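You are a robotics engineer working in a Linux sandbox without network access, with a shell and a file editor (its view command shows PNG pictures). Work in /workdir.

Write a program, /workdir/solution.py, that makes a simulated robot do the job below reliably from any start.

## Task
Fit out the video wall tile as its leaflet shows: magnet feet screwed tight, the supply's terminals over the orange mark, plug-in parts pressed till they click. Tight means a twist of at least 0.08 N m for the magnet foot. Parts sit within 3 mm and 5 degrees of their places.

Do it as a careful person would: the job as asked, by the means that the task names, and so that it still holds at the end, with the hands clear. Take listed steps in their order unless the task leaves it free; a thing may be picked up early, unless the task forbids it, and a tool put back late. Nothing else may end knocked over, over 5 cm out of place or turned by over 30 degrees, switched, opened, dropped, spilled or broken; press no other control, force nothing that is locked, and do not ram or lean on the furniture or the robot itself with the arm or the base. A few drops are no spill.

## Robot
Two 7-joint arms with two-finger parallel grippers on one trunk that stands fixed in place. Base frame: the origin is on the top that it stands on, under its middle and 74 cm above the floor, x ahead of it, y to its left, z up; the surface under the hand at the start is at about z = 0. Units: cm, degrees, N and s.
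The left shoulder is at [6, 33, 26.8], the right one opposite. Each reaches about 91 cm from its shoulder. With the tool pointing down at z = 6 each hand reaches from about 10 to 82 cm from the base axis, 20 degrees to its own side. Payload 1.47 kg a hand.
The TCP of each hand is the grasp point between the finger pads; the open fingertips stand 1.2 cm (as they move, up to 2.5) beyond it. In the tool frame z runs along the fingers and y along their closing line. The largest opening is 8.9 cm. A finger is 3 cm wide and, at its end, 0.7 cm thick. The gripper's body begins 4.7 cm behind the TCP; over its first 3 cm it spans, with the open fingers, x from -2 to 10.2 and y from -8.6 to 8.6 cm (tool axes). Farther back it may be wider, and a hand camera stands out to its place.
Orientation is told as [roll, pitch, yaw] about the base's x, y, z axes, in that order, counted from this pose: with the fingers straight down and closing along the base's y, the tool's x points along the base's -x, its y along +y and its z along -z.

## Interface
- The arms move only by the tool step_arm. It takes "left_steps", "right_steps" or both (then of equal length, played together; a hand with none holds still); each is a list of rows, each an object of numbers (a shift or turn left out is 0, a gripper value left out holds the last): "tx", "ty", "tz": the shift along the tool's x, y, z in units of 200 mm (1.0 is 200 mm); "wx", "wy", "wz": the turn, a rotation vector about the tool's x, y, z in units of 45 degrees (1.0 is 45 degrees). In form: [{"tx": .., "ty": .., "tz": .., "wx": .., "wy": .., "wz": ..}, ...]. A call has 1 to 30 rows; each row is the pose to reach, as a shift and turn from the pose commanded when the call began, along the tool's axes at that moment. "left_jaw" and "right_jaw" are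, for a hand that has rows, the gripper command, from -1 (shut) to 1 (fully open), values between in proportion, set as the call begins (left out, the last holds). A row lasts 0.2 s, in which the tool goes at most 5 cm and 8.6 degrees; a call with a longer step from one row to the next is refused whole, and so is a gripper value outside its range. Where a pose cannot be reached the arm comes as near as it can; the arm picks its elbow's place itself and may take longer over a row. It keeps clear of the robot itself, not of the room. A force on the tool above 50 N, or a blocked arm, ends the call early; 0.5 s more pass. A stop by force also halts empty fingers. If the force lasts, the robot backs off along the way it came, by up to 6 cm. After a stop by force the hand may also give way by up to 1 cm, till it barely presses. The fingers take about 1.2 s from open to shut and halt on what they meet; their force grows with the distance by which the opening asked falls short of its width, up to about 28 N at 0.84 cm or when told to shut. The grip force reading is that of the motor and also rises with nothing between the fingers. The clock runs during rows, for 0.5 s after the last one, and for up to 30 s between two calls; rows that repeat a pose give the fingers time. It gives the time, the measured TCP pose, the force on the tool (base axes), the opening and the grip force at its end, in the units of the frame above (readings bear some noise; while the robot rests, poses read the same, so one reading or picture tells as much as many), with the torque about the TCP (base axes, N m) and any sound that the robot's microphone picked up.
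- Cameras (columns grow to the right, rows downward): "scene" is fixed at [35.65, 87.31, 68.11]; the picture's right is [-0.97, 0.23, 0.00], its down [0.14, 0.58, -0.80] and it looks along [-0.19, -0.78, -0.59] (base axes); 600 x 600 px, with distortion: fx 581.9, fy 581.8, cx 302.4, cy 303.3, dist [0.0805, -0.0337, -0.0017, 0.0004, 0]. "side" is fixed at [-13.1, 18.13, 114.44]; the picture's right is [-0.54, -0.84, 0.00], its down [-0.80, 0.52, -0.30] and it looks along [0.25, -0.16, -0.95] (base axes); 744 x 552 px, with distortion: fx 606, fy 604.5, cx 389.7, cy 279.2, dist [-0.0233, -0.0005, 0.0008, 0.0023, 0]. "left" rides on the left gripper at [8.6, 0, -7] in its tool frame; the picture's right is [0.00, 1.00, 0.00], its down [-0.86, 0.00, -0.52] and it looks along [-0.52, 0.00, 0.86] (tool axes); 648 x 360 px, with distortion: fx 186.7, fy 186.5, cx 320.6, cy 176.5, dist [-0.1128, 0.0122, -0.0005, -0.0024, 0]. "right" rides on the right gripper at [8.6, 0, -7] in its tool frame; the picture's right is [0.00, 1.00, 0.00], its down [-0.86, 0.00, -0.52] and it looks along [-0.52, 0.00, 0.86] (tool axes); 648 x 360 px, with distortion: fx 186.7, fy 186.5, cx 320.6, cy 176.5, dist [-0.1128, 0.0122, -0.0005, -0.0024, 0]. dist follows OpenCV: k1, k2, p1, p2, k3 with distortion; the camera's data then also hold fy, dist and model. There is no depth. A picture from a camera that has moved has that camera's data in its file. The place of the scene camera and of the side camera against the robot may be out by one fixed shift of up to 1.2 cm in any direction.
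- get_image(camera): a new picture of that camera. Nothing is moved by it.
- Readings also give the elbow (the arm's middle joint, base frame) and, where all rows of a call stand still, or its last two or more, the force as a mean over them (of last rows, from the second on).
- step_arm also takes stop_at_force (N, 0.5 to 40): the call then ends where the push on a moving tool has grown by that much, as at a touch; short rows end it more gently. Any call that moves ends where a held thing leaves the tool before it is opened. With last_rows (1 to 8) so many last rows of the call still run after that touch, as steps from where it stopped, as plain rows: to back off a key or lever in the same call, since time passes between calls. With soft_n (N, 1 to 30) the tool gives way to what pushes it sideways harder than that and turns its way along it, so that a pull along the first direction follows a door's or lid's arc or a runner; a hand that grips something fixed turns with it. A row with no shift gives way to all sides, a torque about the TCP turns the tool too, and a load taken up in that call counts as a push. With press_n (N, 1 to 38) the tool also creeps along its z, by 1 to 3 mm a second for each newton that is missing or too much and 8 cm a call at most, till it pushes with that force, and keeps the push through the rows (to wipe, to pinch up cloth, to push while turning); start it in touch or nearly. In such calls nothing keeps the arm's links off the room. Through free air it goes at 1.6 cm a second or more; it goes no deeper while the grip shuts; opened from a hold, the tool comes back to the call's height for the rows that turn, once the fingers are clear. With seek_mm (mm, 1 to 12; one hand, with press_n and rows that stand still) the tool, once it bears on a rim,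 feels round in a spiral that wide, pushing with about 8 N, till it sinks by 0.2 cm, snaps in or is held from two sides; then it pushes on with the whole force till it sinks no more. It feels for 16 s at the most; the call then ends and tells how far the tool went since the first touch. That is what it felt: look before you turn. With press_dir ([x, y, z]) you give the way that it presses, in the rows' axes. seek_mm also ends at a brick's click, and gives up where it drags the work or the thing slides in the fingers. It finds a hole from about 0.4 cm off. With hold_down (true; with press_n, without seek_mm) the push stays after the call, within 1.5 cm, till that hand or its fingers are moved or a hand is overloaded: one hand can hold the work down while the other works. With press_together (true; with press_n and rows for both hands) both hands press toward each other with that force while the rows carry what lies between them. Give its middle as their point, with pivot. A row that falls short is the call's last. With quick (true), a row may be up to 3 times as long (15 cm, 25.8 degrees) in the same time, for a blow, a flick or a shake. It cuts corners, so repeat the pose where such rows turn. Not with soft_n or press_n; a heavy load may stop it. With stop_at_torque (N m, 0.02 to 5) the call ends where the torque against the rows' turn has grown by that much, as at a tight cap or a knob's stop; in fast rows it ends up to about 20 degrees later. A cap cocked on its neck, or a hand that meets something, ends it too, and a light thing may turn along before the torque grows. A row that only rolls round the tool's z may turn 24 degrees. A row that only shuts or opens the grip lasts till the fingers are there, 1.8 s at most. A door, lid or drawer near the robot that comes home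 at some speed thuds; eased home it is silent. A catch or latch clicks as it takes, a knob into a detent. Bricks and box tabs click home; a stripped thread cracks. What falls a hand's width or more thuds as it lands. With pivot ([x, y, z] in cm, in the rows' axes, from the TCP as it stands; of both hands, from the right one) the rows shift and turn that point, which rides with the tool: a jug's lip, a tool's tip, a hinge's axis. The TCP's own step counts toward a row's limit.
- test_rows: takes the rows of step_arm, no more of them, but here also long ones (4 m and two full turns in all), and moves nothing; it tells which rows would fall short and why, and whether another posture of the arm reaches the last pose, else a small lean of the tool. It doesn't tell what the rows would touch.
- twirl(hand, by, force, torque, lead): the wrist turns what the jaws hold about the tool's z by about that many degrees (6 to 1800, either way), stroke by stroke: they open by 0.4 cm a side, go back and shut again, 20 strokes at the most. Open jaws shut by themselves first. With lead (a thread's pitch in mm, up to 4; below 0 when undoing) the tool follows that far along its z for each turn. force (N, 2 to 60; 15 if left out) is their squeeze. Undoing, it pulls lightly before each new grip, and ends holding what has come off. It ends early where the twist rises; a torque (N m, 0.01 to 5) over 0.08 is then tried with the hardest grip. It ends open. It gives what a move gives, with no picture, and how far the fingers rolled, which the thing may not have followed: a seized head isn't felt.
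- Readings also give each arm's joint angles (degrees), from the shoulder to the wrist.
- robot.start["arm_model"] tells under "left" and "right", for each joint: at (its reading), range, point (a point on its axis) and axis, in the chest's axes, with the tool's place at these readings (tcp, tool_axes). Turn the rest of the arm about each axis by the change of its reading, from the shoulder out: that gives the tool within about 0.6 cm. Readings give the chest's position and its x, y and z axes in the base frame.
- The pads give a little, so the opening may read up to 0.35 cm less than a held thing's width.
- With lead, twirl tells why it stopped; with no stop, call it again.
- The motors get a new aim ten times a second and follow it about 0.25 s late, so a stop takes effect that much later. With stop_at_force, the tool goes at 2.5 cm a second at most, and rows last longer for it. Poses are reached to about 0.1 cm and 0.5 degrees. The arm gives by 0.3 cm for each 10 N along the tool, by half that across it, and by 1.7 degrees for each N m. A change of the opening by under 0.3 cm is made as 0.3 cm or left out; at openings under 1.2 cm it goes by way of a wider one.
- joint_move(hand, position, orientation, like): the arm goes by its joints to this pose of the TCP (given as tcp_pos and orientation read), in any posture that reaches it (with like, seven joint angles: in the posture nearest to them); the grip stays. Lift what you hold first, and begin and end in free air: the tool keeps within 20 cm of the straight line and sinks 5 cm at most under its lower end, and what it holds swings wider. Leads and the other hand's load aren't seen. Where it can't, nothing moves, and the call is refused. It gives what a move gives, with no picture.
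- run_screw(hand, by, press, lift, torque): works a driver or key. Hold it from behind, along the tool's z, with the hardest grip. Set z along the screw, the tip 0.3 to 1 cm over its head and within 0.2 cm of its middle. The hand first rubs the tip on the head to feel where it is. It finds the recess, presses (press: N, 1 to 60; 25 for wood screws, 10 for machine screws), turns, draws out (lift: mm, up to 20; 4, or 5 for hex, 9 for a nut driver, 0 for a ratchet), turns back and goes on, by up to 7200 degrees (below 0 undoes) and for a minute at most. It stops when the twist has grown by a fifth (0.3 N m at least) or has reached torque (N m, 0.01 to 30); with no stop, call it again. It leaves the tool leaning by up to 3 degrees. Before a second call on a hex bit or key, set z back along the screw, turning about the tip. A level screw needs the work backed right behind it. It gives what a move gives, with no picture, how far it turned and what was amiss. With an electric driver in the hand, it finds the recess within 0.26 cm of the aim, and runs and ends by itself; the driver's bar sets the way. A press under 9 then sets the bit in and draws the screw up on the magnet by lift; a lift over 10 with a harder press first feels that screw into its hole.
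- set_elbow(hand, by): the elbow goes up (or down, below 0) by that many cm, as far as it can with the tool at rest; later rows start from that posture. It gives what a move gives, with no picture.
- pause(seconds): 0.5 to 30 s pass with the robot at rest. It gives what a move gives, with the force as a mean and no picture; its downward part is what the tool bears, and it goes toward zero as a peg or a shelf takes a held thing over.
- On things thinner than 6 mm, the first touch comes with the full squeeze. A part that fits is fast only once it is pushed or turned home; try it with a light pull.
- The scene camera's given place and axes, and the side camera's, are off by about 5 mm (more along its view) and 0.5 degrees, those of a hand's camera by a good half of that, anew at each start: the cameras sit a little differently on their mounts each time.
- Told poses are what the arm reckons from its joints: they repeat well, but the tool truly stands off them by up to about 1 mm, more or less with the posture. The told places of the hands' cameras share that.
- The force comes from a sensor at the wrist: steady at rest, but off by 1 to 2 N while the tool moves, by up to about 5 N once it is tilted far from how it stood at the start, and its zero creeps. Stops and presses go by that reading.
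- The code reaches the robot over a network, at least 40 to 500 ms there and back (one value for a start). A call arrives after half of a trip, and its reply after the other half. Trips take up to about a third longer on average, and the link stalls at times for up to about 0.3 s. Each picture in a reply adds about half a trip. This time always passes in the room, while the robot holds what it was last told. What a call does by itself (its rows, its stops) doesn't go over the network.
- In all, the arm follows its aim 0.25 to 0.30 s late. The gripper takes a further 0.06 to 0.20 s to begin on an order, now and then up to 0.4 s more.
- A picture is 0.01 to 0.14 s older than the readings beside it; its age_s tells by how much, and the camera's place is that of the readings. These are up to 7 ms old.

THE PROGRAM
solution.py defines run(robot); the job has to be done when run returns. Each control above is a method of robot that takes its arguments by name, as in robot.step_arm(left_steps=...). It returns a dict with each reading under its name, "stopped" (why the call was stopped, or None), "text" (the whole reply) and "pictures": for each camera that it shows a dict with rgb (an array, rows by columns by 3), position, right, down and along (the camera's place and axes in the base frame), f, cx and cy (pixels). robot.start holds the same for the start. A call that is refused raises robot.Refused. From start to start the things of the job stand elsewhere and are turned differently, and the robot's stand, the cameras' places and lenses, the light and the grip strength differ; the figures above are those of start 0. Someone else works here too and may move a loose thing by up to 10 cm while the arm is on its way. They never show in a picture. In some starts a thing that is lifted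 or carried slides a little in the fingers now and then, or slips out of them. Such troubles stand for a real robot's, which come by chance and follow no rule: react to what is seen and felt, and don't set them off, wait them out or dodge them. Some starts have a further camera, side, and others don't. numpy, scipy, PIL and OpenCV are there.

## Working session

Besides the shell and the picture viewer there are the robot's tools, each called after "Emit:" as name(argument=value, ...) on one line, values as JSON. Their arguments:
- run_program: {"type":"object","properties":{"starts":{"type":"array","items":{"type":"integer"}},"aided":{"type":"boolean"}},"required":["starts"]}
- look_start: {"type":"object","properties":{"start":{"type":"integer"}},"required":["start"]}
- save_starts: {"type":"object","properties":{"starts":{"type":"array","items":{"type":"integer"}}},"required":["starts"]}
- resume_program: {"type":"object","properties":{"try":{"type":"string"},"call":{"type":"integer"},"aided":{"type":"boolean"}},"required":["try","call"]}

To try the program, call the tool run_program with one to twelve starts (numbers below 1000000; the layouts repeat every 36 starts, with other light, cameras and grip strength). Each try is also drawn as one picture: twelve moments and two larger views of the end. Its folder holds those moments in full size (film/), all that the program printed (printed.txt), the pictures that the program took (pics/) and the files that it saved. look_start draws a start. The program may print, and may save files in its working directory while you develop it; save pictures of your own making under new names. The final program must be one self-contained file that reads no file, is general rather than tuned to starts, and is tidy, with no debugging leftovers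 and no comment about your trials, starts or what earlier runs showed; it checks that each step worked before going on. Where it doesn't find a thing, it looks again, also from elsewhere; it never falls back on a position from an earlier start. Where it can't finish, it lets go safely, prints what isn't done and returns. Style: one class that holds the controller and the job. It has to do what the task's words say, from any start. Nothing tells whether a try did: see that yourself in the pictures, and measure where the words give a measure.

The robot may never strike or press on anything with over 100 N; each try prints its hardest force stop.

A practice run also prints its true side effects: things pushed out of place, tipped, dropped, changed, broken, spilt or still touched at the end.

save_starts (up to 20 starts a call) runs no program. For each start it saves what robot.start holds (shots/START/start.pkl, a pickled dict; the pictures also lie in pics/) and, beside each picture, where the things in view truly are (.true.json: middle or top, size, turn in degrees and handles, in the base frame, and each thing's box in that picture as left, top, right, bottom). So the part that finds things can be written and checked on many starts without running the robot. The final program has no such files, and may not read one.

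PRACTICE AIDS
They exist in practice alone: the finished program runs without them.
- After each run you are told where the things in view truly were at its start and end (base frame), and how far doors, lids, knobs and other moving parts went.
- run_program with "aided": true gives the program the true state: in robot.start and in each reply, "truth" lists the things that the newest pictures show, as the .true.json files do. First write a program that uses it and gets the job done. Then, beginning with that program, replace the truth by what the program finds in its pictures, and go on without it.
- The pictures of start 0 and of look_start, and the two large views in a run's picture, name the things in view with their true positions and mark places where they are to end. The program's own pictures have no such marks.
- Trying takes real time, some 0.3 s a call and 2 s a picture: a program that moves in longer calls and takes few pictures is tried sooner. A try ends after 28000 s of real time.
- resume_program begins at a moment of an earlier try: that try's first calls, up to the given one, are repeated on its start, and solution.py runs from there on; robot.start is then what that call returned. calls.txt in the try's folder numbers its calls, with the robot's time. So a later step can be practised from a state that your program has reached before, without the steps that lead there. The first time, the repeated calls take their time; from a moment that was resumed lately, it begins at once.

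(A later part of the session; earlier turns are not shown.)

```bash
cd /workdir; cat src/k_fit.py
```

```text
    # ------------------------------------------------------------------ fitting

    def nudge(self, hand, shift):
        """Shifts the pose that a hand is told to keep; under load the hand itself goes less far."""
        step = np.array(shift) @ self.tool(hand)[:3, :3] / 20
        return self.call("step_arm", **{hand + "_steps": [dict(zip(("tx", "ty", "tz"), map(float, step)))]})

    def touch(self, hand, goal, high, low):
        """Feels downward from one height over a tool pose to another; gives where from that pose the tool stopped."""
        under = goal[2, 3] + high - self.tool(hand)[2, 3]
        if under > 0:
            self.nudge(hand, (0, 0, under + 0.2))
        self.glide(hand, pose((0, 0, high + 0.15)) @ goal, 1, **({"stop_at_force": 8} if under < -1 else {}))
        if not self.state["stopped"]:
            self.glide(hand, pose((0, 0, high)) @ goal, 1)
            self.unloaded = self.force(hand)
            self.glide(hand, pose((0, 0, low)) @ goal, 0.1, stop_at_force=3)
        return self.tool(hand)[:3, 3] - goal[:3, 3]

    def push(self, hand, most, lowest=0.0, firm=0.8):
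        """Pushes down ever harder till something clicks or the tool is down at a height.

        The tool gives way to the sides, and is drawn back to where it began the more the firmer it is to be.
        """
        start = self.tool(hand)[:3, 3]
        for _ in range(int(most / 1.5)):
            felt, place = self.force(hand) - self.unloaded, self.tool(hand)[:3, 3]
            if self.clicked() or felt[2] > most - 1 or place[2] < lowest:
                break
            aside = 0.022 * felt + firm * (start - place)
            if self.nudge(hand, (*aside[:2], -np.clip(0.03 * (most - felt[2]), 0.05, 0.2)))["stopped"]:
                break
        self.note("push", felt, self.sounds, self.tool(hand)[2, 3] - lowest, (place - start)[:2], _) if most > 15 else None

    def clicked(self):
        return "snap" in self.sounds

    def ease_off(self, hand):
        self.nudge(hand, (self.force(hand) - self.unloaded) * (0.015, 0.015, 0.035))

    def sight(self, hand, seat):
        """Measures the held part and its socket in one picture.

        Gives the tool's pose with the part on its seat, and the line of sight, along which the picture tells little.
        """
        part, view = self.held[hand], self.see(hand)
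        held = view.tool @ part.in_hand
        ray = unit(carry(held, part.body.middle) - view.camera[:3, 3])
        across = axes(np.cross(view.tool[:3, 1], ray), ray)
        (place, level_fit), (turned, turned_fit) = (
            align(part.body, held, [view], (0.15, 0.02, 0, 0, turn, 0), across, (6, 4, 3, 2, 1.5)) for turn in (0, 4))
        self.note("in hand", ((carry(place, part.body.middle) - carry(held, part.body.middle)) @ across)[:2],
                  Rotation.from_matrix(turned[:3, :3] @ held[:3, :3].T).as_rotvec(degrees=True) @ across[:, 1], level_fit, turned_fit)
        if gap(turned, held)[1] > 11 + self.setbacks and turned_fit > level_fit:
            part.in_hand, part.centred = inv(view.tool) @ turned, False
            raise Setback("it has turned in the fingers")
        part.in_hand = inv(view.tool) @ place
        view.screens += [(thing.body, thing.place) for thing in self.fitted] + [(part.body, place)]
        tile = align(TILE, self.tile, [view], (0.15, 0.15, 0.05, 0.1, 0.1, 0.3))[0]
        socket = around(TILE, seat[:3, 3], part.body.radius + 1.8)
        tile = align(socket, tile, [view], (0.1, 0.1, 0, 0, 0, 0), reaches=(3, 2, 1.5))[0]
        spot = pose((tile @ seat)[:3, 3], (self.tile @ seat)[:3, :3])
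        return min(spot @ part.kind.turns @ inv(part.in_hand), key=lambda tool: gap(tool, view.tool)[1]), ray

    def enter(self, hand, seat, seated, ray):
        """Touches the socket's rim to learn how low the part hangs, then probes till it sinks in or the socket yields."""
        made = self.held[hand].kind
        lower = self.touch(hand, seated @ pose((0, 0.45, 0)), made.rim + 0.9, made.rim - 0.6)[2] - made.rim
        self.note("rim", lower)
        if abs(lower) > 0.6 and not self.clicked():
            if lower > 0 and len(self.free_seats(made)) > 1:
                self.loose += [thing for thing in self.in_seats(made) if thing.seat is seat]
            raise Setback("it does not meet its socket")
        seated = pose(lower * ray / ray[2]) @ seated
        spots = np.array(list(itertools.product(np.arange(-20, 21) / 50, np.arange(-12, 13) / 50, [0])))
        chances = np.exp(-np.linalg.norm(spots / (0.12, 0.07, 1), axis=1))
        spots = spots @ seated[:3, :3].T * (1, 1, 0)
        depth = 0.15 if made.joint == "screwed" else 0.3
        for _ in range(14):
            if self.clicked():
                return self.tool(hand)
            aim = spots[chances.argmax()]
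            touched = self.touch(hand, pose(aim) @ seated, made.rim + 0.3, -0.1)[2]
            if touched > made.rim + 0.35 and not self.clicked():
                raise Setback("it has slid in the fingers")
            if made.joint != "screwed" and touched > made.rim - depth:
                self.push(hand, 11, firm=0)
            reached = self.tool(hand)[:3, 3] - seated[:3, 3]
            self.note("probe", aim @ seated[:3, :2], reached @ seated[:3, :2], made.rim - touched, made.rim - reached[2])
            if reached[2] < made.rim - depth or touched - reached[2] > 0.1:
                return pose(reached * (1, 1, 0)) @ seated
            self.ease_off(hand)
            for tried, width in ((reached, 0.08), (aim, 0.03)):
                chances *= 1 - 0.97 * np.exp(-(np.linalg.norm((spots - tried)[:, :2], axis=1) / width) ** 4)
        raise Setback("it does not go into its socket")

    def screw(self, hand):
        """Turns a foot till it is tight; tells whether it is, and whether it went in all the way in this go."""
        part, self.held[hand], start, turned = self.held[hand], None, self.tool(hand), 0
        while True:
            reply = self.call("twirl", hand=hand, by=750, force=15, torque=0.12, lead=0.7)
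            turned += reply.get("fingers rolled", 0)
            if reply["stopped"] or not reply.get("fingers rolled") or turned > 3500:
                break
            self.glide(hand, pose(start[:3, 3] - (0, 0, 0.07 * min(turned / 360, 6)), self.tool(hand)[:3, :3]), 0.2)
        self.note("turned", turned, reply["stopped"], self.sounds)
        self.held[hand], part.tight = part, "twist" in (reply["stopped"] or "")
        return part.tight and turned > 1500

    def drive(self, hand, seat, seated, opening):
        """Screws or pushes a part into the socket that it has entered and lets go; tells whether it is surely fast."""
        part = self.held[hand]
        if part.kind.joint == "screwed":
            fast = part.centred and self.screw(hand)
        else:
            self.push(hand, 38 if part.kind.joint == "plugged" else 24, seated[2, 3] - 0.15)
            fast = self.clicked()
            self.ease_off(hand)
        self.note("at", self.tool(hand)[:3, 3] - seated[:3, 3])
        part.closing = self.tool(hand)[:3, 1]
        self.let_go(hand, self.tile @ seat, opening)
        return fast

    def press_home(self, part):
        """Feels with the shut fingertips how far a part stands above its seat, and presses on it if it does.

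        Gives the height that is left: 0 once the part is home, None if it is not in its socket.
        """
        top, height = 9 - cast(part.body, (0, 0, 9), np.array([(0, 0, 8)]))[1][0], None
        for may_press in (part.kind.joint != "screwed", True, False):
            way = min(self.approaches(part, part.place, grasps("press", 0, (0, 0, top - 0.15))), default=None,
                      key=lambda way: way.cost + max(85 - way.joints[3], 0) / 10 + 4 * self.failures_near(way.hand, way.joints)
                      + np.abs(way.joints - self.joints(way.hand)).max() / 60)
            if way is None:
                break
            hand, home = way.hand, part.place @ way.pose
            self.set_jaws(hand, 0)
            self.reach(way, part.place)
            height = self.touch(hand, home, part.kind.rim + 0.6, -0.4)[2]
            self.note("top", hand, height)
            proud = 0.17 < height < part.kind.rim + 0.3
            if proud and may_press:
                self.push(hand, 46 if part.kind.joint == "plugged" else 25, home[2, 3] - 0.3)
                self.ease_off(hand)
            self.glide(hand, home @ HOVER, 1.5)
            if abs(height) <= 0.17 or self.clicked():
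                return 0
            if not (proud and may_press):
                return height if proud else None
            self.failed[hand].append(way.joints)
        return height

    def secure(self, part, seat):
        """Brings home a part that stands in a seat: by its top, or with a fresh grip across the last, which rights it.

        If neither helps, the part is taken out again.
        """
        for last in (False, False, True):
            height = self.press_home(part)
            if height == 0 and getattr(part, "tight", part.kind.joint != "screwed"):
                return
            self.upset.append(part.kind.name)
            ways = self.approaches(part, part.place, [grasp for grasp in part.kind.grasps if grasp.use == "fit"])
            if height is None or not ways:
                raise Setback("it is not in its seat")
            way = min(ways, key=lambda way: way.cost + 8 * abs((part.place @ way.pose)[:3, 1] @ getattr(part, "closing", Z)))
            self.set_jaws(way.hand, way.opening)
            self.reach(way, part.place)
            seated, part.place = part.place @ way.pose, pose((0, 0, height)) @ part.place
            self.grasp(way.hand, part, way.grasp, inv(way.pose))
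            if last:
                self.lift(way.hand)
                raise Setback("it does not go home")
            if self.drive(way.hand, seat, seated, way.opening):
                return

    def insert(self, hand):
        """Brings a held part into the mouth of a socket.

        Gives the seat, the tool's pose with the part on it, and an opening that there is room for.
        """
        made, there = self.held[hand].kind, blocks_of(thing for thing in self.loose if thing.like > 0.6)
        options = [(way.cost + 20 * (box_distances(carry(self.tile @ seat, made.body.middle), there) < 0.3), seat, way)
                   for seat in self.free_seats(made) for way in self.ways_down(hand, self.tile @ seat)]
        if not options:
            raise Setback("it cannot be fitted as it is held")
        _, seat, way = min(options, key=lambda option: option[0])
        self.reach(way, self.tile @ seat)
        self.failed[hand].append(way.joints)
        self.glide(hand, pose((0, 0, 3.5)) @ self.tile @ seat @ way.pose)
        self.sounds = ""
        seated = self.enter(hand, seat, *self.sight(hand, seat))
        self.failed[hand].pop()
        return seat, seated, way.opening

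    def install(self, hand):
        """Sets a held part into a seat and makes sure that it is fast there. A well-held foot is tried several times."""
        part = self.held[hand]
        for again in (part.kind.joint == "screwed",) * 3 + (False,):
            try:
                seat, seated, opening = self.insert(hand)
                break
            except Setback as setback:
                if not (again and self.held[hand] and part.centred):
                    raise
                self.log(f"{part.kind.name}: {setback}")
                self.back_off(hand)
        if not self.drive(hand, seat, seated, opening):
            self.secure(part, seat)
        self.tick_off(part, seat)
```

```bash
cd /workdir; cat src/i_plan.py src/j_hand.py
```

```text
    # ------------------------------------------------------------------ planning

    def surroundings(self, point, part):
        """The blocks that a hand at work on a part near a point has to keep off."""
        things = self.ground_things() + self.others(part)
        return self.room() + [item for item in blocks_of(things) if box_distances(point, [item]) < 16]

    def hand_gaps(self, tools, openings, blocks):
        """Gaps between the empty hand, at some poses and openings, and some blocks or the table."""
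        gaps = np.zeros(len(tools))
        for opening in set(openings):
            balls, chosen = self.hand_spheres(None, opening), openings == opening
            centres = balls[:, :3] @ tools[chosen, :3, :3].transpose(0, 2, 1) + tools[chosen, None, :3, 3]
            room = np.minimum(box_distances(centres, blocks), centres[..., 2] + 0.7) - balls[:, 3]
            gaps[chosen] = np.where((centres[..., 2] - balls[:, 3]).min(1) > 0, room.min(1), -1)
        return gaps

    def approaches(self, part, place, choices, hands=HANDS, besides=(), turns=None):
        """The ways to come down on a part at a place with some grasps, the best first. besides: things yet to come."""
        pairs = [(grasp, turn @ grasp.pose) for grasp in choices for turn in turns or part.kind.turns]
        pairs = [pair for pair in pairs if (place @ pair[1])[2, 2] < -0.65]
        if not pairs:
            return []
        tools, widths = place @ np.array([pair[1] for pair in pairs]), np.array([pair[0].width for pair in pairs])
        blocks, ways = self.surroundings(place[:3, 3], part) + blocks_of(besides), []
        tall = [item for item in self.room() if box_distances(place[:3, 3], [item]) < 20]
        shut = self.hand_gaps(tools, widths, blocks)
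        worth = np.array([np.minimum.reduce(
            [shut, np.full(len(tools), 0.3 * play), self.hand_gaps(tools, widths + play, blocks)]
            + [self.hand_gaps(tools @ pose((0, 0, -up)), widths + play, tall) for up in (2, 4, 6) if tall]) for play in PLAY])
        free = np.flatnonzero(worth.max(0) > -0.02)
        missed = sum((np.linalg.norm(tools[free, :3, 3] - tool[:3, 3], axis=1) < 0.6)
                     & (np.abs(tools[free, :3, 1] @ tool[:3, 1]) > 0.95) for tool in self.misses)
        screwing = part.kind.joint == "screwed" and any(gap(place, self.tile @ seat)[0] < 1 for seat in part.kind.seats)
        for hand in hands if len(free) else ():
            low, reached = self.postures(hand, tools[free])
            high, also = self.inverse(hand, tools[free] @ HOVER, low)
            own, room = np.min([(self.best_clearance(hand, joints, 4), self.room_clearance(hand, joints, self.room(), 4))
                                for joints in (low, high)], axis=0)
            cost = (np.maximum(self.strain(low), self.strain(high)) + np.maximum(2.5 - room, 0) + 6 * (room < 0.3)
                    + (1 + 0.3 * self.setbacks) * np.maximum(2 - own, 0) ** 2
                    + 6 * (0.45 - worth[:, free].max(0)) + np.degrees(np.arccos(-tools[free, 2, 2].clip(-1, 1))) / 15
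                    + 4 * self.failures_near(hand, high) + 3 * missed)
            if screwing:
                # The wrist needs room to turn on, and has none where it is flipped over.
                cost += np.maximum(np.sign(self.arms[hand].axes[6, 2]) * low[:, 6], 0) / 80 + 12 * (np.abs(low[:, 4]) > 90)
            for row in np.flatnonzero(reached & also & (room > -0.2) & (own > -0.6) & (np.abs(high - low).max(1) < 35)):
                grasp, turned = pairs[free[row]]
                ways.append(Record(hand=hand, grasp=grasp, pose=turned, joints=high[row], cost=cost[row] + grasp.cost,
                                   opening=grasp.width + PLAY[worth[:, free[row]].argmax()]))
        return sorted(ways, key=lambda way: way.cost)

    def plan(self, part, aside=False):
        """How to take a part up, and how it is then fitted or where it is laid down first; or None."""
        def meant_to(*uses):
            return [grasp for grasp in part.kind.grasps if grasp.use in uses]

        def straight(place):
            plans = [Record(way=way, fit=fit, relay=None, cost=way.cost + fit.cost)
                     for way in self.approaches(part, place, meant_to("fit", "give"))[:60] for fit in fits
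                     if (fit.grasp is way.grasp and fit.hand == way.hand
                         or way.grasp.use == "give" and fit.hand != way.hand and not fit.grasp.cost)]
            return min(plans, key=lambda plan: plan.cost, default=Record(cost=np.inf))

        fits = list({(id(seat), way.hand, id(way.grasp)): way for seat in self.free_seats(part.kind) for way in
                     self.approaches(part, self.tile @ seat, meant_to("fit"))[::-1]}.values())
        best, least = straight(part.place), min((fit.cost for fit in fits), default=0)
        best.cost += np.inf if aside else 8 * part.tilted
        takes = self.approaches(part, part.place, meant_to("move", "give")) if best.cost > least + 4 else []
        # A foot topples when it is stood on the table, so it goes to its socket however it is held.
        topples = part.kind.joint == "screwed" and part.rest is not part.kind.rests[1] and part.rest.pose[2, 2] > 0
        for way in list({(way.hand, id(way.grasp)): way for way in takes[::-1]}.values())[::-1][:8] if topples else ():
            for seat in self.free_seats(part.kind):
                for fit in self.approaches(part, self.tile @ seat, [way.grasp], [way.hand])[:1]:
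                    if way.cost + fit.cost + 2 < best.cost:
                        best = Record(way=way, fit=fit, relay=None, cost=way.cost + fit.cost + 2)
        for place in self.free_places(part) if takes and not (topples and np.isfinite(best.cost)) else ():
            later = straight(place).cost
            puts = self.approaches(part, place, meant_to("move", "give")) if later < least + 3 else []
            for put in puts:
                way = next((way for way in takes if way.hand == put.hand and way.grasp is put.grasp), None)
                if way and way.cost + put.cost + later + 2 < best.cost:
                    best = Record(way=way, relay=place, cost=way.cost + put.cost + later + 2)
            if best.cost < takes[0].cost + least + 4:
                break
        return best if np.isfinite(best.cost) else None

    def free_places(self, part):
        """Poses on the open table where a part may be laid down as it rests now, the handiest first."""
        points = np.array([(x, y, 0.0) for x in range(6, 62, 2) for y in range(-60, 50, 2)])
        turns = [flat(0, 0, 0, yaw) @ part.rest.pose for yaw in range(0, part.rest.period or 1, 45)]
        points = points[self.on_bench(points) & (carry(inv(self.tile), points)[:, 1] < 38)]
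        outlines = points[:, None, None] + np.array([carry(turn, part.kind.balls[:, :3]) for turn in turns]) * (1, 1, 0)
        things = self.ground_things() + self.others(part)
        reaches = np.array([np.linalg.norm(outlines - arm.points[0] * (1, 1, 0), axis=-1) for arm in self.arms.values()])
        room = np.minimum.reduce([box_distances(outlines + (0, 0, 0.3), self.room() + blocks_of(things)), reaches.min(0) - 10,
                                  np.linalg.norm(outlines, axis=-1) - 7]).min(-1) - part.kind.balls[0, 3]
        cost = np.where(room > 1, np.abs(reaches.mean(-1) - 42).sum(0) / 10 - np.minimum(room, 5), np.inf)
        for _ in range(8):
            best = cost.min(1).argmin()
            for turn in np.argsort(cost[best]):
                if np.isfinite(cost[best, turn]):
                    yield pose(points[best]) @ turns[turn]
            cost[np.linalg.norm(points - points[best], axis=1) < 8] = np.inf

    def shoves(self, part):
        """Ways to move a part with the shut fingertips to where it has more room: from behind, or dragged by its top."""
        centre, outline = middle(part), carry(part.place, part.body.points)
        lowest, blocks = outline[:, 2].min(), self.surroundings(centre, part)
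        floor = next((level for level in (0, 2.4) if abs(lowest - level) < 0.35), lowest)
        outline[:, 2] += floor - lowest
        walls = [(to_box, half) for to_box, half in blocks if inv(to_box)[2, 3] + np.abs(to_box[:3, 2]) @ half > floor + 0.3]
        posts = np.array([arm.points[0] for arm in self.arms.values()] + [np.zeros(3)])[:, :2]
        column, lengths = centre + np.outer(np.arange(2, 14, 2), Z), np.arange(9)

        def room(shift):
            """The gap round the part, and how open it lies to a hand from above."""
            around = box_distances(outline + shift, walls).min()
            return around, min(around, box_distances(column + shift, walls).min() - 3,
                               np.linalg.norm((outline + shift)[:, None, :2] - posts, axis=-1).min() - 7.5, 4)

        options = []
        for yaw in range(0, 360, 30):
            place = flat(*centre[:2], floor, yaw)
            shifts = np.outer(lengths, place[:3, 0])
            around, gains = np.array([room(shift) for shift in shifts]).T
            possible = (lengths > 0) & (np.minimum.accumulate(around) > min(around[0], 0) - 0.15)
            possible &= (floor > 2) | self.on_bench(centre + shifts + 4 * place[:3, 0])
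            gains = np.where(possible, gains - gains[0] + 0.3 * np.minimum(lengths, 3) - 0.04 * lengths, -np.inf)
            own = carry(inv(place), outline)
            crest = own[own[:, 2] > own[:, 2].max() - 0.1].mean(0)
            tips = [tip for turn in PRODS for tip in prods(turn, own[:, 0].min(), crest)]
            ways = self.approaches(part, place, tips, turns=[np.eye(4)]) if gains.max() > -0.5 else []
            if ways:
                paths = np.array([pose(shift) @ place @ way.pose for way in ways for shift in shifts])
                gaps = self.hand_gaps(paths, np.zeros(len(paths)), blocks).reshape(len(ways), -1)
                worth = np.where(np.minimum.accumulate(gaps, axis=1) > -0.03, gains, -np.inf)
                options += [Record(way=way, place=place, shift=shifts[row.argmax()], cost=way.cost - 4 * row.max())
                            for way, row in zip(ways, worth) if row.max() > -0.5]
        return sorted(options, key=lambda option: option.cost)

    def meeting(self, giver, fit):
        """Postures in which one hand holds its part out and the other can take it as it is to be fitted."""
        part, taker = self.held[giver], OTHER[giver]
        takes = [part.in_hand @ turn @ fit.grasp.pose for turn in part.kind.turns]
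        across = min(abs(take[1, 1]) for take in takes) + 0.05
        takes = [take for take in takes if abs(take[1, 1]) < across]
        toward = 90 if giver == "right" else -90
        turns = [rot("z", toward + yaw) @ rot("y", -lean) @ DOWN @ rot("z", spin)
                 for yaw in range(-60, 61, 20) for lean in (30, 45, 60, 75, 90) for spin in range(0, 360, 90)]
        points = np.array(list(itertools.product((18, 24, 30, 38, 46), range(-24, 25, 8), (9, 12, 15))))
        over_tile = np.clip(17 - np.abs(carry(inv(self.tile), points)[:, :2]).max(1), 0, 4) / 3
        extras = over_tile + np.abs(points[:, 1]) / 40 + points[:, 2] / 4
        pairs = [(pose(point, turn) @ pose(-part.in_hand[:3, 3]), take, extra) for turn in turns for take in takes
                 if (turn @ take[:3, 2])[2] < 0.1 for point, extra in zip(points, extras)]
        pairs = [pairs[index] for index in self.random.permutation(len(pairs))[:1500]]
        gives, takes, cost = (np.array(values) for values in zip(*pairs))
        giving, reached = self.postures(giver, gives)
        taking, also = self.postures(taker, gives @ takes @ STAND_OFF[0])
        closed, near = self.inverse(taker, gives @ takes, taking)
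        kept = np.flatnonzero(reached & also & near & (np.abs(closed - taking).max(1) < 25))
        width, blocks = fit.grasp.width + PLAY[0], self.obstacles()
        room = np.minimum.reduce([self.room_clearance(giver, giving[kept], blocks),
                                  self.clearance(taker, taking[kept], blocks, width, giving[kept]),
                                  self.robot_clearance(giver, giving[kept], None, taking[kept]),
                                  self.room_clearance(taker, closed[kept], blocks, width)])
        cost = (cost[kept] + self.strain(giving[kept]) + self.strain(taking[kept]) + self.strain(closed[kept])
                + np.maximum(3 - room, 0) + np.where(room > 1, 0, np.inf))
        return [Record(give=gives[kept[row]], take=takes[kept[row]], giving=giving[kept[row]], taking=taking[kept[row]],
                       cost=cost[row]) for row in np.argsort(cost)[:6] if np.isfinite(cost[row])]

    # ------------------------------------------------------------------ handling

    def reach(self, way, place):
        """Brings a hand to where it waits before it comes down on a place."""
        goal = place @ way.pose
        if not self.go(way.hand, way.joints, goal @ (LOW_HOVER if self.held[way.hand] else HOVER)):
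            raise Setback("there is no free way for the arm")
        if not self.can_glide(way.hand, goal @ pose((0, 0, -3)), goal):
            self.failed[way.hand].append(way.joints)
            raise Setback("the arm cannot come down there")

    def grasp(self, hand, part, grasp, in_hand, anyhow=False):
        """Closes in on a part, stopping at a touch, and shuts the fingers on it. anyhow: another hold will do too."""
        start, goal, opening = self.tool(hand), part.place @ inv(in_hand), self.width(hand)
        self.failed[hand].append(self.joints(hand))
        self.glide(hand, goal @ pose((0, 0, max((inv(goal) @ start)[2, 3], -4.5))))
        if self.glide(hand, goal, 0.35, stop_at_force=5):
            self.set_jaws(hand, 0)
            as_meant = abs(self.width(hand) - grasp.width + 0.05) < min(0.3, 0.5 * grasp.width)
            if as_meant or anyhow and 0.7 < self.width(hand) < opening - 0.3:
                self.upset += [] if as_meant else [part.kind.name]
                self.loose = [thing for thing in self.loose if thing is not part]
                short = (inv(self.tool(hand)) @ goal)[:3, 3] * (1, 0, 1)
                self.held[hand], part.in_hand, part.width = part, pose(short) @ in_hand, self.width(hand)
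                part.centred, part.asked = grasp.use == "fit", 0
                self.failed[hand].pop()
                if part.kind.joint == "screwed" and part.width > 1.7:
                    # Fingers that shut all the way would pinch a slipping foot by its rim and shoot it off.
                    part.asked = part.width - 0.35
                    self.set_jaws(hand, part.asked)
                return
            self.note("width", self.width(hand))
            self.set_jaws(hand, opening)
        self.note("stuck", (inv(goal) @ self.tool(hand))[:3, 3], gap(goal, self.tool(hand))[1], self.force(hand), self.width(hand), self.state["stopped"])
        self.glide(hand, start)
        self.upset.append(part.kind.name)
        self.misses.append(goal)
        raise Setback("the fingers did not get hold of it")

    def let_go(self, hand, place, opening):
        """Leaves the held part at a place and draws the hand back."""
        part, self.held[hand] = self.held[hand], None
        part.place, part.like, part.traced = place, 2, True
        self.loose.append(part)
        self.set_jaws(hand, opening)
        self.glide(hand, self.tool(hand) @ HOVER, 1.5)

    def lift(self, hand):
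        """Raises the held part gently, once it is out from under the leaflet; leaves it where it is if it is caught."""
        part, start = self.held[hand], self.tool(hand)
        corners = carry(inv(self.leaflet) @ start @ part.in_hand, part.body.points)
        behind = corners[(corners[:, 0] > -0.5) & (corners[:, 0] > corners[:, 2] / 2 - 0.8), 1]
        if len(behind) and np.abs(behind).min() < 22.5:
            start = pose(self.leaflet[:3, 1] * np.sign(behind[0]) * (23 - np.abs(behind).min()) + (0, 0, 0.15)) @ start
            self.glide(hand, start, 0.2, stop_at_force=5)
        if part.kind.joint == "screwed" and (start @ part.in_hand)[2, 3] < 2:
            leaning = self.lean(hand, pose((0, 0, 0.2)) @ start, self.joints(hand), self.joints(hand))[0]
            start = leaning if self.glide(hand, leaning, 0.2, stop_at_force=8) else self.tool(hand)
        raised = pose((0, 0, 1.3)) @ start
        self.glide(hand, raised, 0.2, stop_at_force=8)
        if self.state["stopped"] and start[2, 3] < 9:
            self.failed[hand].append(self.joints(hand))
            self.upset.append(part.kind.name)
            self.let_go(hand, start @ part.in_hand, part.width + PLAY[2])
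            raise Setback("it is caught")
        self.glide(hand, raised @ pose((0, 0, -2)), 0.5, stop_at_force=12)

    def take(self, part, way, anyhow):
        """Makes sure from right above that a part is still there, and lifts it."""
        hand = way.hand
        self.set_jaws(hand, way.opening)
        self.reach(way, part.place)
        view = self.see(hand)
        place, support = align(part.body, part.place, [view], (0.3, 0.3, 0, 0, 0, 4 if part.rest.period else 0))
        like = likeness(view, part.body, place, self.ground_things())
        self.note("take", hand, way.grasp.use, way.grasp.width, way.opening, gap(place, part.place), like, support, way.cost)
        if max(like, support - 0.15) < 0.45 - 0.04 * self.setbacks:
            self.upset.append(part.kind.name)
            raise Setback("it is no longer where it was")
        part.place = place
        self.grasp(hand, part, way.grasp, inv(way.pose), anyhow)
        self.lift(hand)

    def ways_down(self, hand, place):
        """The ways to bring a held part to a place."""
        part = self.held[hand]
        return self.approaches(part, place, [Record(width=part.width, cost=0, pose=inv(part.in_hand))], [hand])

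    def put_down(self, hand, first=()):
        """Lays a held part on the open table, in one of some poses if that can be done."""
        part = self.held[hand]
        for place in itertools.chain(first, self.free_places(part)):
            for way in self.ways_down(hand, place)[:1]:
                self.reach(way, place)
                self.glide(hand, pose((0, 0, 2)) @ place @ way.pose)
                self.glide(hand, pose((0, 0, -0.5)) @ place @ way.pose, 0.15, stop_at_force=3)
                return self.let_go(hand, self.tool(hand) @ part.in_hand, way.opening)
        raise Setback("there is no room to put it down")

    def shove(self, part):
        """Pushes or drags a part that cannot be taken to where it has more room."""
        options = self.shoves(part)
        if not options:
            raise Setback("the fingers have no room to take it or to push it")
        way, shift = options[0].way, options[0].shift
        hand, start = way.hand, options[0].place @ way.pose
        self.note("shove", hand, way.grasp.use, shift, options[0].cost, start[:3, 2])
        self.set_jaws(hand, 0)
        self.reach(way, options[0].place)
        self.failed[hand].append(way.joints)
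        self.misses.append(start)
        self.upset.append(part.kind.name)
        self.phantoms.append((part.kind, middle(part)))
        self.glide(hand, start @ pose((0, 0, -3)))
        dragging = way.grasp.use == "drag"
        if abs(self.touch(hand, start, 1.4, -0.5 * dragging)[2]) < 0.35:
            part.like, part.traced, self.sounds = 2, True, ""
            if dragging:
                self.push(hand, 4, start[2, 3] - 0.4)
            elif self.state["stopped"]:
                self.nudge(hand, 0.15 * Z)
            start = self.tool(hand)
            self.glide(hand, pose(shift) @ start, 0.3, stop_at_force=8)
            part.place = pose((self.tool(hand) - start)[:3, 3] * (1, 1, 0)) @ part.place
            self.glide(hand, pose((0, 0, 0.4) - 0.3 * unit(shift)) @ self.tool(hand))
        else:
            part.like, part.traced = 0.4, False
        self.note("shoved", (self.tool(hand) - start)[:3, 3])
        self.glide(hand, self.tool(hand) @ HOVER, 1.5)

    def hand_over(self, giver, fit):
        """Passes a part to the other hand, which takes it by its top."""
        part, taker = self.held[giver], OTHER[giver]
        self.set_jaws(taker, fit.grasp.width + PLAY[0])
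        for option in self.meeting(giver, fit):
            take = option.give @ option.take
            if (self.go(giver, option.giving, option.give) and self.travel(taker, option.taking, take @ STAND_OFF[0])
                    and self.can_glide(taker, take @ STAND_OFF[1], take)):
                break
        else:
            raise Setback("the hands cannot meet")
        views = [self.see(taker)]
        self.glide(taker, take @ STAND_OFF[1])
        views.append(self.see(taker))
        expected = self.tool(giver) @ part.in_hand
        part.place = align(part.kind.body, expected, views, (0.3, 0.3, 0.3, 0, 5, 0), self.tool(giver)[:3, :3],
                           (8, 5, 3, 2, 1.5))[0]
        self.note("meet", gap(part.place, expected), (inv(self.tool(giver)) @ part.place)[:3, 3] - part.in_hand[:3, 3], option.cost, option.give[:3, 3])
        taken = Record(**{**vars(part), "rest": part.kind.rests[0], "body": part.kind.body})
        self.grasp(taker, taken, fit.grasp, inv(option.take) @ part.in_hand)
        self.held[giver] = None
        self.set_jaws(giver, part.width + PLAY[1])
        self.glide(giver, self.tool(giver) @ pose((0, 0, -9)), 1.5)
```

```bash
cd /workdir; cat src/l_job.py src/e_class.py src/a_head.py
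```

```text
    # ------------------------------------------------------------------ the job

    def free_seats(self, made):
        return [seat for seat in made.seats if all(thing.seat is not seat for thing in self.fitted)]

    def tick_off(self, part, seat):
        part.seat, self.setbacks, self.searches, self.failed = seat, 0, 0, {hand: [] for hand in HANDS}
        self.fitted, self.misses = self.fitted + [part], []
        self.loose = [thing for thing in self.loose if thing is not part and self.free_seats(thing.kind)]
        self.log(part.kind.name, "fitted")

    def move_aside(self, thing):
        """Lays a part down on the open table."""
        part = self.examine(thing)
        plan = self.plan(part, aside=True)
        if plan is None:
            raise Setback(f"the {part.kind.name} cannot be moved aside")
        self.take(part, plan.way, True)
        self.put_down(plan.way.hand, [plan.relay])

    def free_tight_spot(self, made):
        """Moves a part that would be hard to get at once the earlier ones stand on the tile; tells if there was one."""
        earlier = itertools.takewhile(lambda other: other is not made, PARTS)
        besides = [Record(body=other.body, place=self.tile @ seat) for other in earlier for seat in other.seats]
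        for thing in self.loose:
            if thing.kind is made and np.abs(carry(inv(self.tile), middle(thing))).max() < 26:
                now, later = (min((way.cost for way in self.approaches(thing, thing.place, made.grasps, HANDS, more)),
                                  default=99) for more in ([], besides))
                if later > now + 3:
                    self.note("tight", now, later)
                    self.move_aside(thing)
                    return True
        return False

    def make_room(self, part):
        """Leaves a part that cannot be taken till last, moves a neighbour away, or else pushes it into the open."""
        near = [thing for thing in self.others(part) if thing.kind.joint != "screwed"
                and box_distances(carry(part.place, part.body.points), blocks_of([thing])).min() < 3]
        if self.setbacks < len(self.free_seats(part.kind)) - 1 and self.on_bench(middle(part)[None])[0]:
            part.like = 0.52
        elif near and self.setbacks % 3 < 2:
            self.move_aside(near[self.setbacks % len(near)])
        else:
            self.shove(part)
        raise Setback("the fingers had no room to take it")

    def look_for(self, made):
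        """Searches the table for a part: by what has changed, and every other time afresh from new places."""
        near, self.slipped_at = self.slipped_at, None
        self.searches = self.searches + 1 if near is None else 1
        self.upset.append(made.name)
        if self.searches % 2:
            self.trace(made, self.tile[:3, 3] if near is None else near)
        else:
            self.survey(SPOTS + self.random.uniform(-7, 7, (len(SPOTS), 2)), made)
        raise Setback("it had to be searched for")

    def advance(self, made):
        """Fits a part of a kind to one of its free seats, or else does what has to come first."""
        found = [thing for thing in self.loose if thing.kind is made and thing.like > 0]
        if self.slipped_at is not None or not found or self.setbacks % 6 == 5:
            return self.look_for(made)
        part = self.examine(max(found, key=lambda thing: thing.like))
        for seat, turn in itertools.product(self.free_seats(made), made.turns):
            distance, angle = gap(part.place, self.tile @ seat @ turn)
            if distance < 0.9 and angle < 15:
                part.place, self.sounds = self.tile @ seat, ""
                self.secure(part, seat)
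                return self.tick_off(part, seat)
        plan, rest = self.plan(part), part.rest
        if plan is None or self.setbacks % 6 == 4 and plan.way.cost > 6:
            return self.make_room(part)
        self.take(part, plan.way, plan.relay is not None)
        if plan.relay is not None:
            return self.put_down(plan.way.hand, [plan.relay])
        if plan.fit.hand != plan.way.hand:
            self.hand_over(plan.way.hand, plan.fit)
            if made.body.radius > 3.5 and any(rest is fallen for fallen in made.fallen):
                return self.put_down(plan.fit.hand)
        self.install(plan.fit.hand)

    def back_off(self, hand):
        """Draws a hand back from what it is near."""
        back = self.tool(hand) @ pose((0, 0, -5))
        now, then = self.clearance(hand, np.vstack([self.joints(hand), self.inverse(hand, back, [self.joints(hand)])[0]]),
                                   self.obstacles())
        if self.held[hand] and back[2, 2] < -0.65 and now < 1.5:
            self.lift(hand)
        elif now < min(1.5, then):
            self.glide(hand, back, 0.5, stop_at_force=12)

    def recover(self):
        """Frees the hands, and lays down what they hold."""
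        for hand in sorted(HANDS, key=lambda hand: bool(self.held[hand])):
            self.back_off(hand)
        for hand in HANDS:
            if self.held[hand]:
                self.put_down(hand)

    def persist(self, step, made, done, tries):
        """Repeats a step for a kind of part till it is done, and begins anew after each setback."""
        self.setbacks = 0
        for _ in range(2 * tries * len(made.seats)):
            try:
                self.recover()
                if done(step(made)):
                    return True
            except (Setback, self.robot.Refused) as setback:
                self.log(f"{made.name}: {setback}")
                self.setbacks += 1
            if self.setbacks >= tries:
                break
        return False

    def withdraw(self):
        """Leaves the hands empty and clear of the work."""
        for _ in range(3):
            try:
                self.recover()
                break
            except (Setback, self.robot.Refused) as setback:
                self.log(setback)
        for hand in HANDS:
            if self.held[hand]:
                self.glide(hand, pose((0, 0, -14)) @ self.tool(hand), 0.5, stop_at_force=4)
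                self.let_go(hand, self.tool(hand), self.width(hand) + PLAY[0])
            self.go(hand, self.homes[hand][0])

    def run(self):
        try:
            self.find_tile()
            self.survey(SPOTS)
            self.calibrate_both()
            for made in PARTS:
                self.persist(self.free_tight_spot, made, lambda moved: not moved, 4)
            for made in PARTS:
                if not self.persist(self.advance, made, lambda _: not self.free_seats(made), 30):
                    raise Setback(f"gave up on the {made.name}")
        except (Setback, self.robot.Refused) as setback:
            self.log(setback)
        self.withdraw()
        missing = [f"{made.name} ({len(self.free_seats(made))})" for made in PARTS if self.free_seats(made)]
        self.log("not fitted: " + ", ".join(missing) if missing else "the tile is fitted out")


def run(robot):
    TileFitter(robot).run()


class Setback(Exception):
    """A step did not work."""


class TileFitter:
    """Finds the tile and its parts with the hand cameras and fits them one after the other."""

    def __init__(self, robot):
        self.robot = robot
        self.state = robot.start
        self.random = np.random.default_rng(0)
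        self.arms = {hand: self.read_arm(hand) for hand in HANDS}
        self.homes = {hand: self.home_postures(hand) for hand in HANDS}
        self.cameras = {hand: self.read_camera(hand) for hand in HANDS}
        self.held = dict.fromkeys(HANDS)
        self.failed = {hand: [] for hand in HANDS}
        self.tile = self.leaflet = None
        self.holders, self.loose, self.fitted, self.album = [], [], [], []
        self.upset, self.phantoms, self.misses = [], [], []
        self.slipped_at, self.setbacks, self.searches = None, 0, 0
        self.sounds, self.unloaded = "", np.zeros(3)

    def log(self, *words):
        print(f"[{self.state['time']:.0f} s]", *words)

"""Fits out the video wall tile in the order of its leaflet.

Units are cm, degrees and N. Poses are 4 x 4 matrices in the robot's base frame.
"""
import itertools
from types import SimpleNamespace as Record

import cv2
import numpy as np
from scipy import ndimage
from scipy.sparse import csgraph
from scipy.spatial.transform import Rotation

HANDS = ("right", "left")
OTHER = {"left": "right", "right": "left"}
OPEN = 8.88
DOWN = np.diag([-1.0, 1.0, -1.0])
# How much wider than a part the jaws open, as far as there is room.
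PLAY = (1.5, 0.9, 0.36)

# Capsules of the right arm at zero joint angles, from its shoulder: link, two ends, radius.
LINKS = (
    (0, (0, 0, -26.5), (0, 0, -12), 6.1), (1, (0, 0, -8), (0, 0, 0), 4.8), (1, (0, 3, 0), (0, 5, 0), 4.8),
    (2, (0, 9, 0), (0, 9, 9), 4.6), (2, (0, 5, 11), (0, 0, 11), 4.6), (2, (0, 0, 15), (0, 0, 19), 4.6),
    (3, (2, 0, 23), (5.2, 0, 29.3), 4.5), (4, (5.2, -5, 29.3), (5.2, -9, 29.3), 4.5),
    (4, (2.5, -9, 33), (-2.5, -8, 39), 4.2), (4, (-2.5, -3, 39), (-2.5, 0, 40), 4.2),
    (5, (-2.5, 0, 44), (-2.5, 0, 49), 4.1), (5, (-2.5, -3, 53), (-2.5, -6.5, 59), 2.8),
    (5, (-2.5, -5, 63.5), (-2.5, 1.5, 63.5), 4.0), (6, (-6, 1, 63.5), (-10.1, 0, 63), 4.0),
    (6, (-10.1, 0, 66.5), (-10.1, 0, 70.5), 4.0))
# The robot itself keeps this far from the arms' feet and shoulders.
BERTH = 1.4
# Spheres of the gripper's body and camera in the tool frame.
HAND_BODY = np.array(
    [(0, y, -7.2, 2.7) for y in (-2.8, 0, 2.8)] + [(0, y, z, 3.7) for y in (-1.8, 1.8) for z in (-11, -14)]
    + [(-4, 0, -10.8, 2.5), (9.2, 0, -8.2, 2.1), (6.6, 0, -10.8, 1.2), (0, 4.6, -17, 1.6), (0, -4.6, -17, 1.6)])
# Spheres of the trunk, and of the plugs at the feet of the arms.
TRUNK = np.array([(0, 0, 2, 5.2), (0, 0, 6, 4.6), (5.2, 1.2, 9.5, 3), (5.2, -1.2, 9.5, 3), (-6, 0, 9, 4.2)]
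                 + [(-0.19 * z + 2, 0, z, 2.8) for z in range(12, 92, 4)] + [(-2, y, 2, 3.6) for y in (-34, 32)])


def rot(axis, degrees):
    """Rotation matrix about 'x', 'y', 'z' or a vector."""
    vector = np.eye(3)["xyz".index(axis)] if isinstance(axis, str) else unit(axis)
    return Rotation.from_rotvec(vector * np.radians(degrees)).as_matrix()


def unit(vector):
    vector = np.asarray(vector, float)
    return vector / np.maximum(np.linalg.norm(vector, axis=-1, keepdims=True), 1e-12)


def pose(place=(0, 0, 0), turn=None):
    matrix = np.eye(4)
    matrix[:3, 3] = place
    if turn is not None:
        matrix[:3, :3] = turn
    return matrix


def flat(x, y, z, yaw):
    return pose((x, y, z), rot("z", yaw))


def axes(x, z):
    """Rotation matrix with the given x and z axes."""
    return np.column_stack([unit(x), np.cross(unit(z), unit(x)), unit(z)])


def inv(matrix):
    return pose(-matrix[:3, 3] @ matrix[:3, :3], matrix[:3, :3].T)


def carry(matrix, points):
    return np.asarray(points, float) @ matrix[:3, :3].T + matrix[:3, 3]


def twist(step):
    """Pose from a shift and a rotation vector in radians."""
    return pose(step[:3], Rotation.from_rotvec(step[3:]).as_matrix())


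def gap(first, second):
    """Distance and angle between two poses."""
    cosine = (np.trace(first[:3, :3].T @ second[:3, :3]) - 1) / 2
    return np.linalg.norm(first[:3, 3] - second[:3, 3]), np.degrees(np.arccos(np.clip(cosine, -1, 1)))


def heading(vector):
    return np.degrees(np.arctan2(vector[1], vector[0]))


def orientation(tool):
    """Roll, pitch and yaw of a tool pose as the robot counts them."""
    turn = tool[:3, :3] @ DOWN
    yaw = heading(turn[:, 0])
    rest = rot("z", -yaw) @ turn
    return [float(angle) for angle in (heading(rest[1, 1:] * (1, -1)), heading(rest[::2, 0] * (1, -1)), yaw)]


def tip_depth(width):
    """How far the fingertips stand beyond the TCP at an opening."""
    return 2.54 - 0.0235 * (width - 1.5) ** 2


def finger_spheres(width):
    tip, inner = tip_depth(width), width / 2
    one = [(x, inner + 0.35, tip - 0.3, 0.36) for x in np.linspace(-1.2, 1.2, 6)]
    one += [(x, inner + 0.62, tip - z, 0.68) for x in (-0.95, 0, 0.95) for z in (1.35, 2.3, 3.3)]
    one += [(x, inner + 0.8, tip - 4.7, 0.95) for x in (-0.6, 0.6)]
    one += [(0, inner + 2.4, tip - 5.8, 1.2), (0, min(inner + 4.2, 7.6), tip - 7.4, 1.2)]
    return np.vstack([one, np.array(one) * (1, -1, 1, 1)])


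def block(frame, low, high):
    """An obstacle: the box between two corners of a frame."""
    low, high = np.array(low, float), np.array(high, float)
    return inv(frame @ pose((low + high) / 2)), np.abs(high - low) / 2


def box_distances(points, blocks):
    """Signed distance of each point to the nearest block."""
    flat_points = points.reshape(-1, 3)
    nearest = np.full(len(flat_points), 99.0)
    for to_box, half in blocks:
        beyond = np.abs(carry(to_box, flat_points)) - half
        inside = np.minimum(np.maximum(np.maximum(beyond[:, 0], beyond[:, 1]), beyond[:, 2]), 0)
        np.maximum(beyond, 0, out=beyond)
        np.minimum(nearest, np.sqrt(np.einsum("ij,ij->i", beyond, beyond)) + inside, out=nearest)
    return nearest.reshape(points.shape[:-1])


def sphere_gaps(centres, radii, others, other_radii):
    """Smallest gap between two sets of spheres, for each of n postures."""
    square = ((centres ** 2).sum(-1)[..., None] + (others ** 2).sum(-1)[..., None, :]
              - 2 * centres @ np.swapaxes(others, -1, -2))
    return (np.sqrt(np.maximum(square, 0)) - radii[:, None] - other_radii).min(axis=(-1, -2))
```

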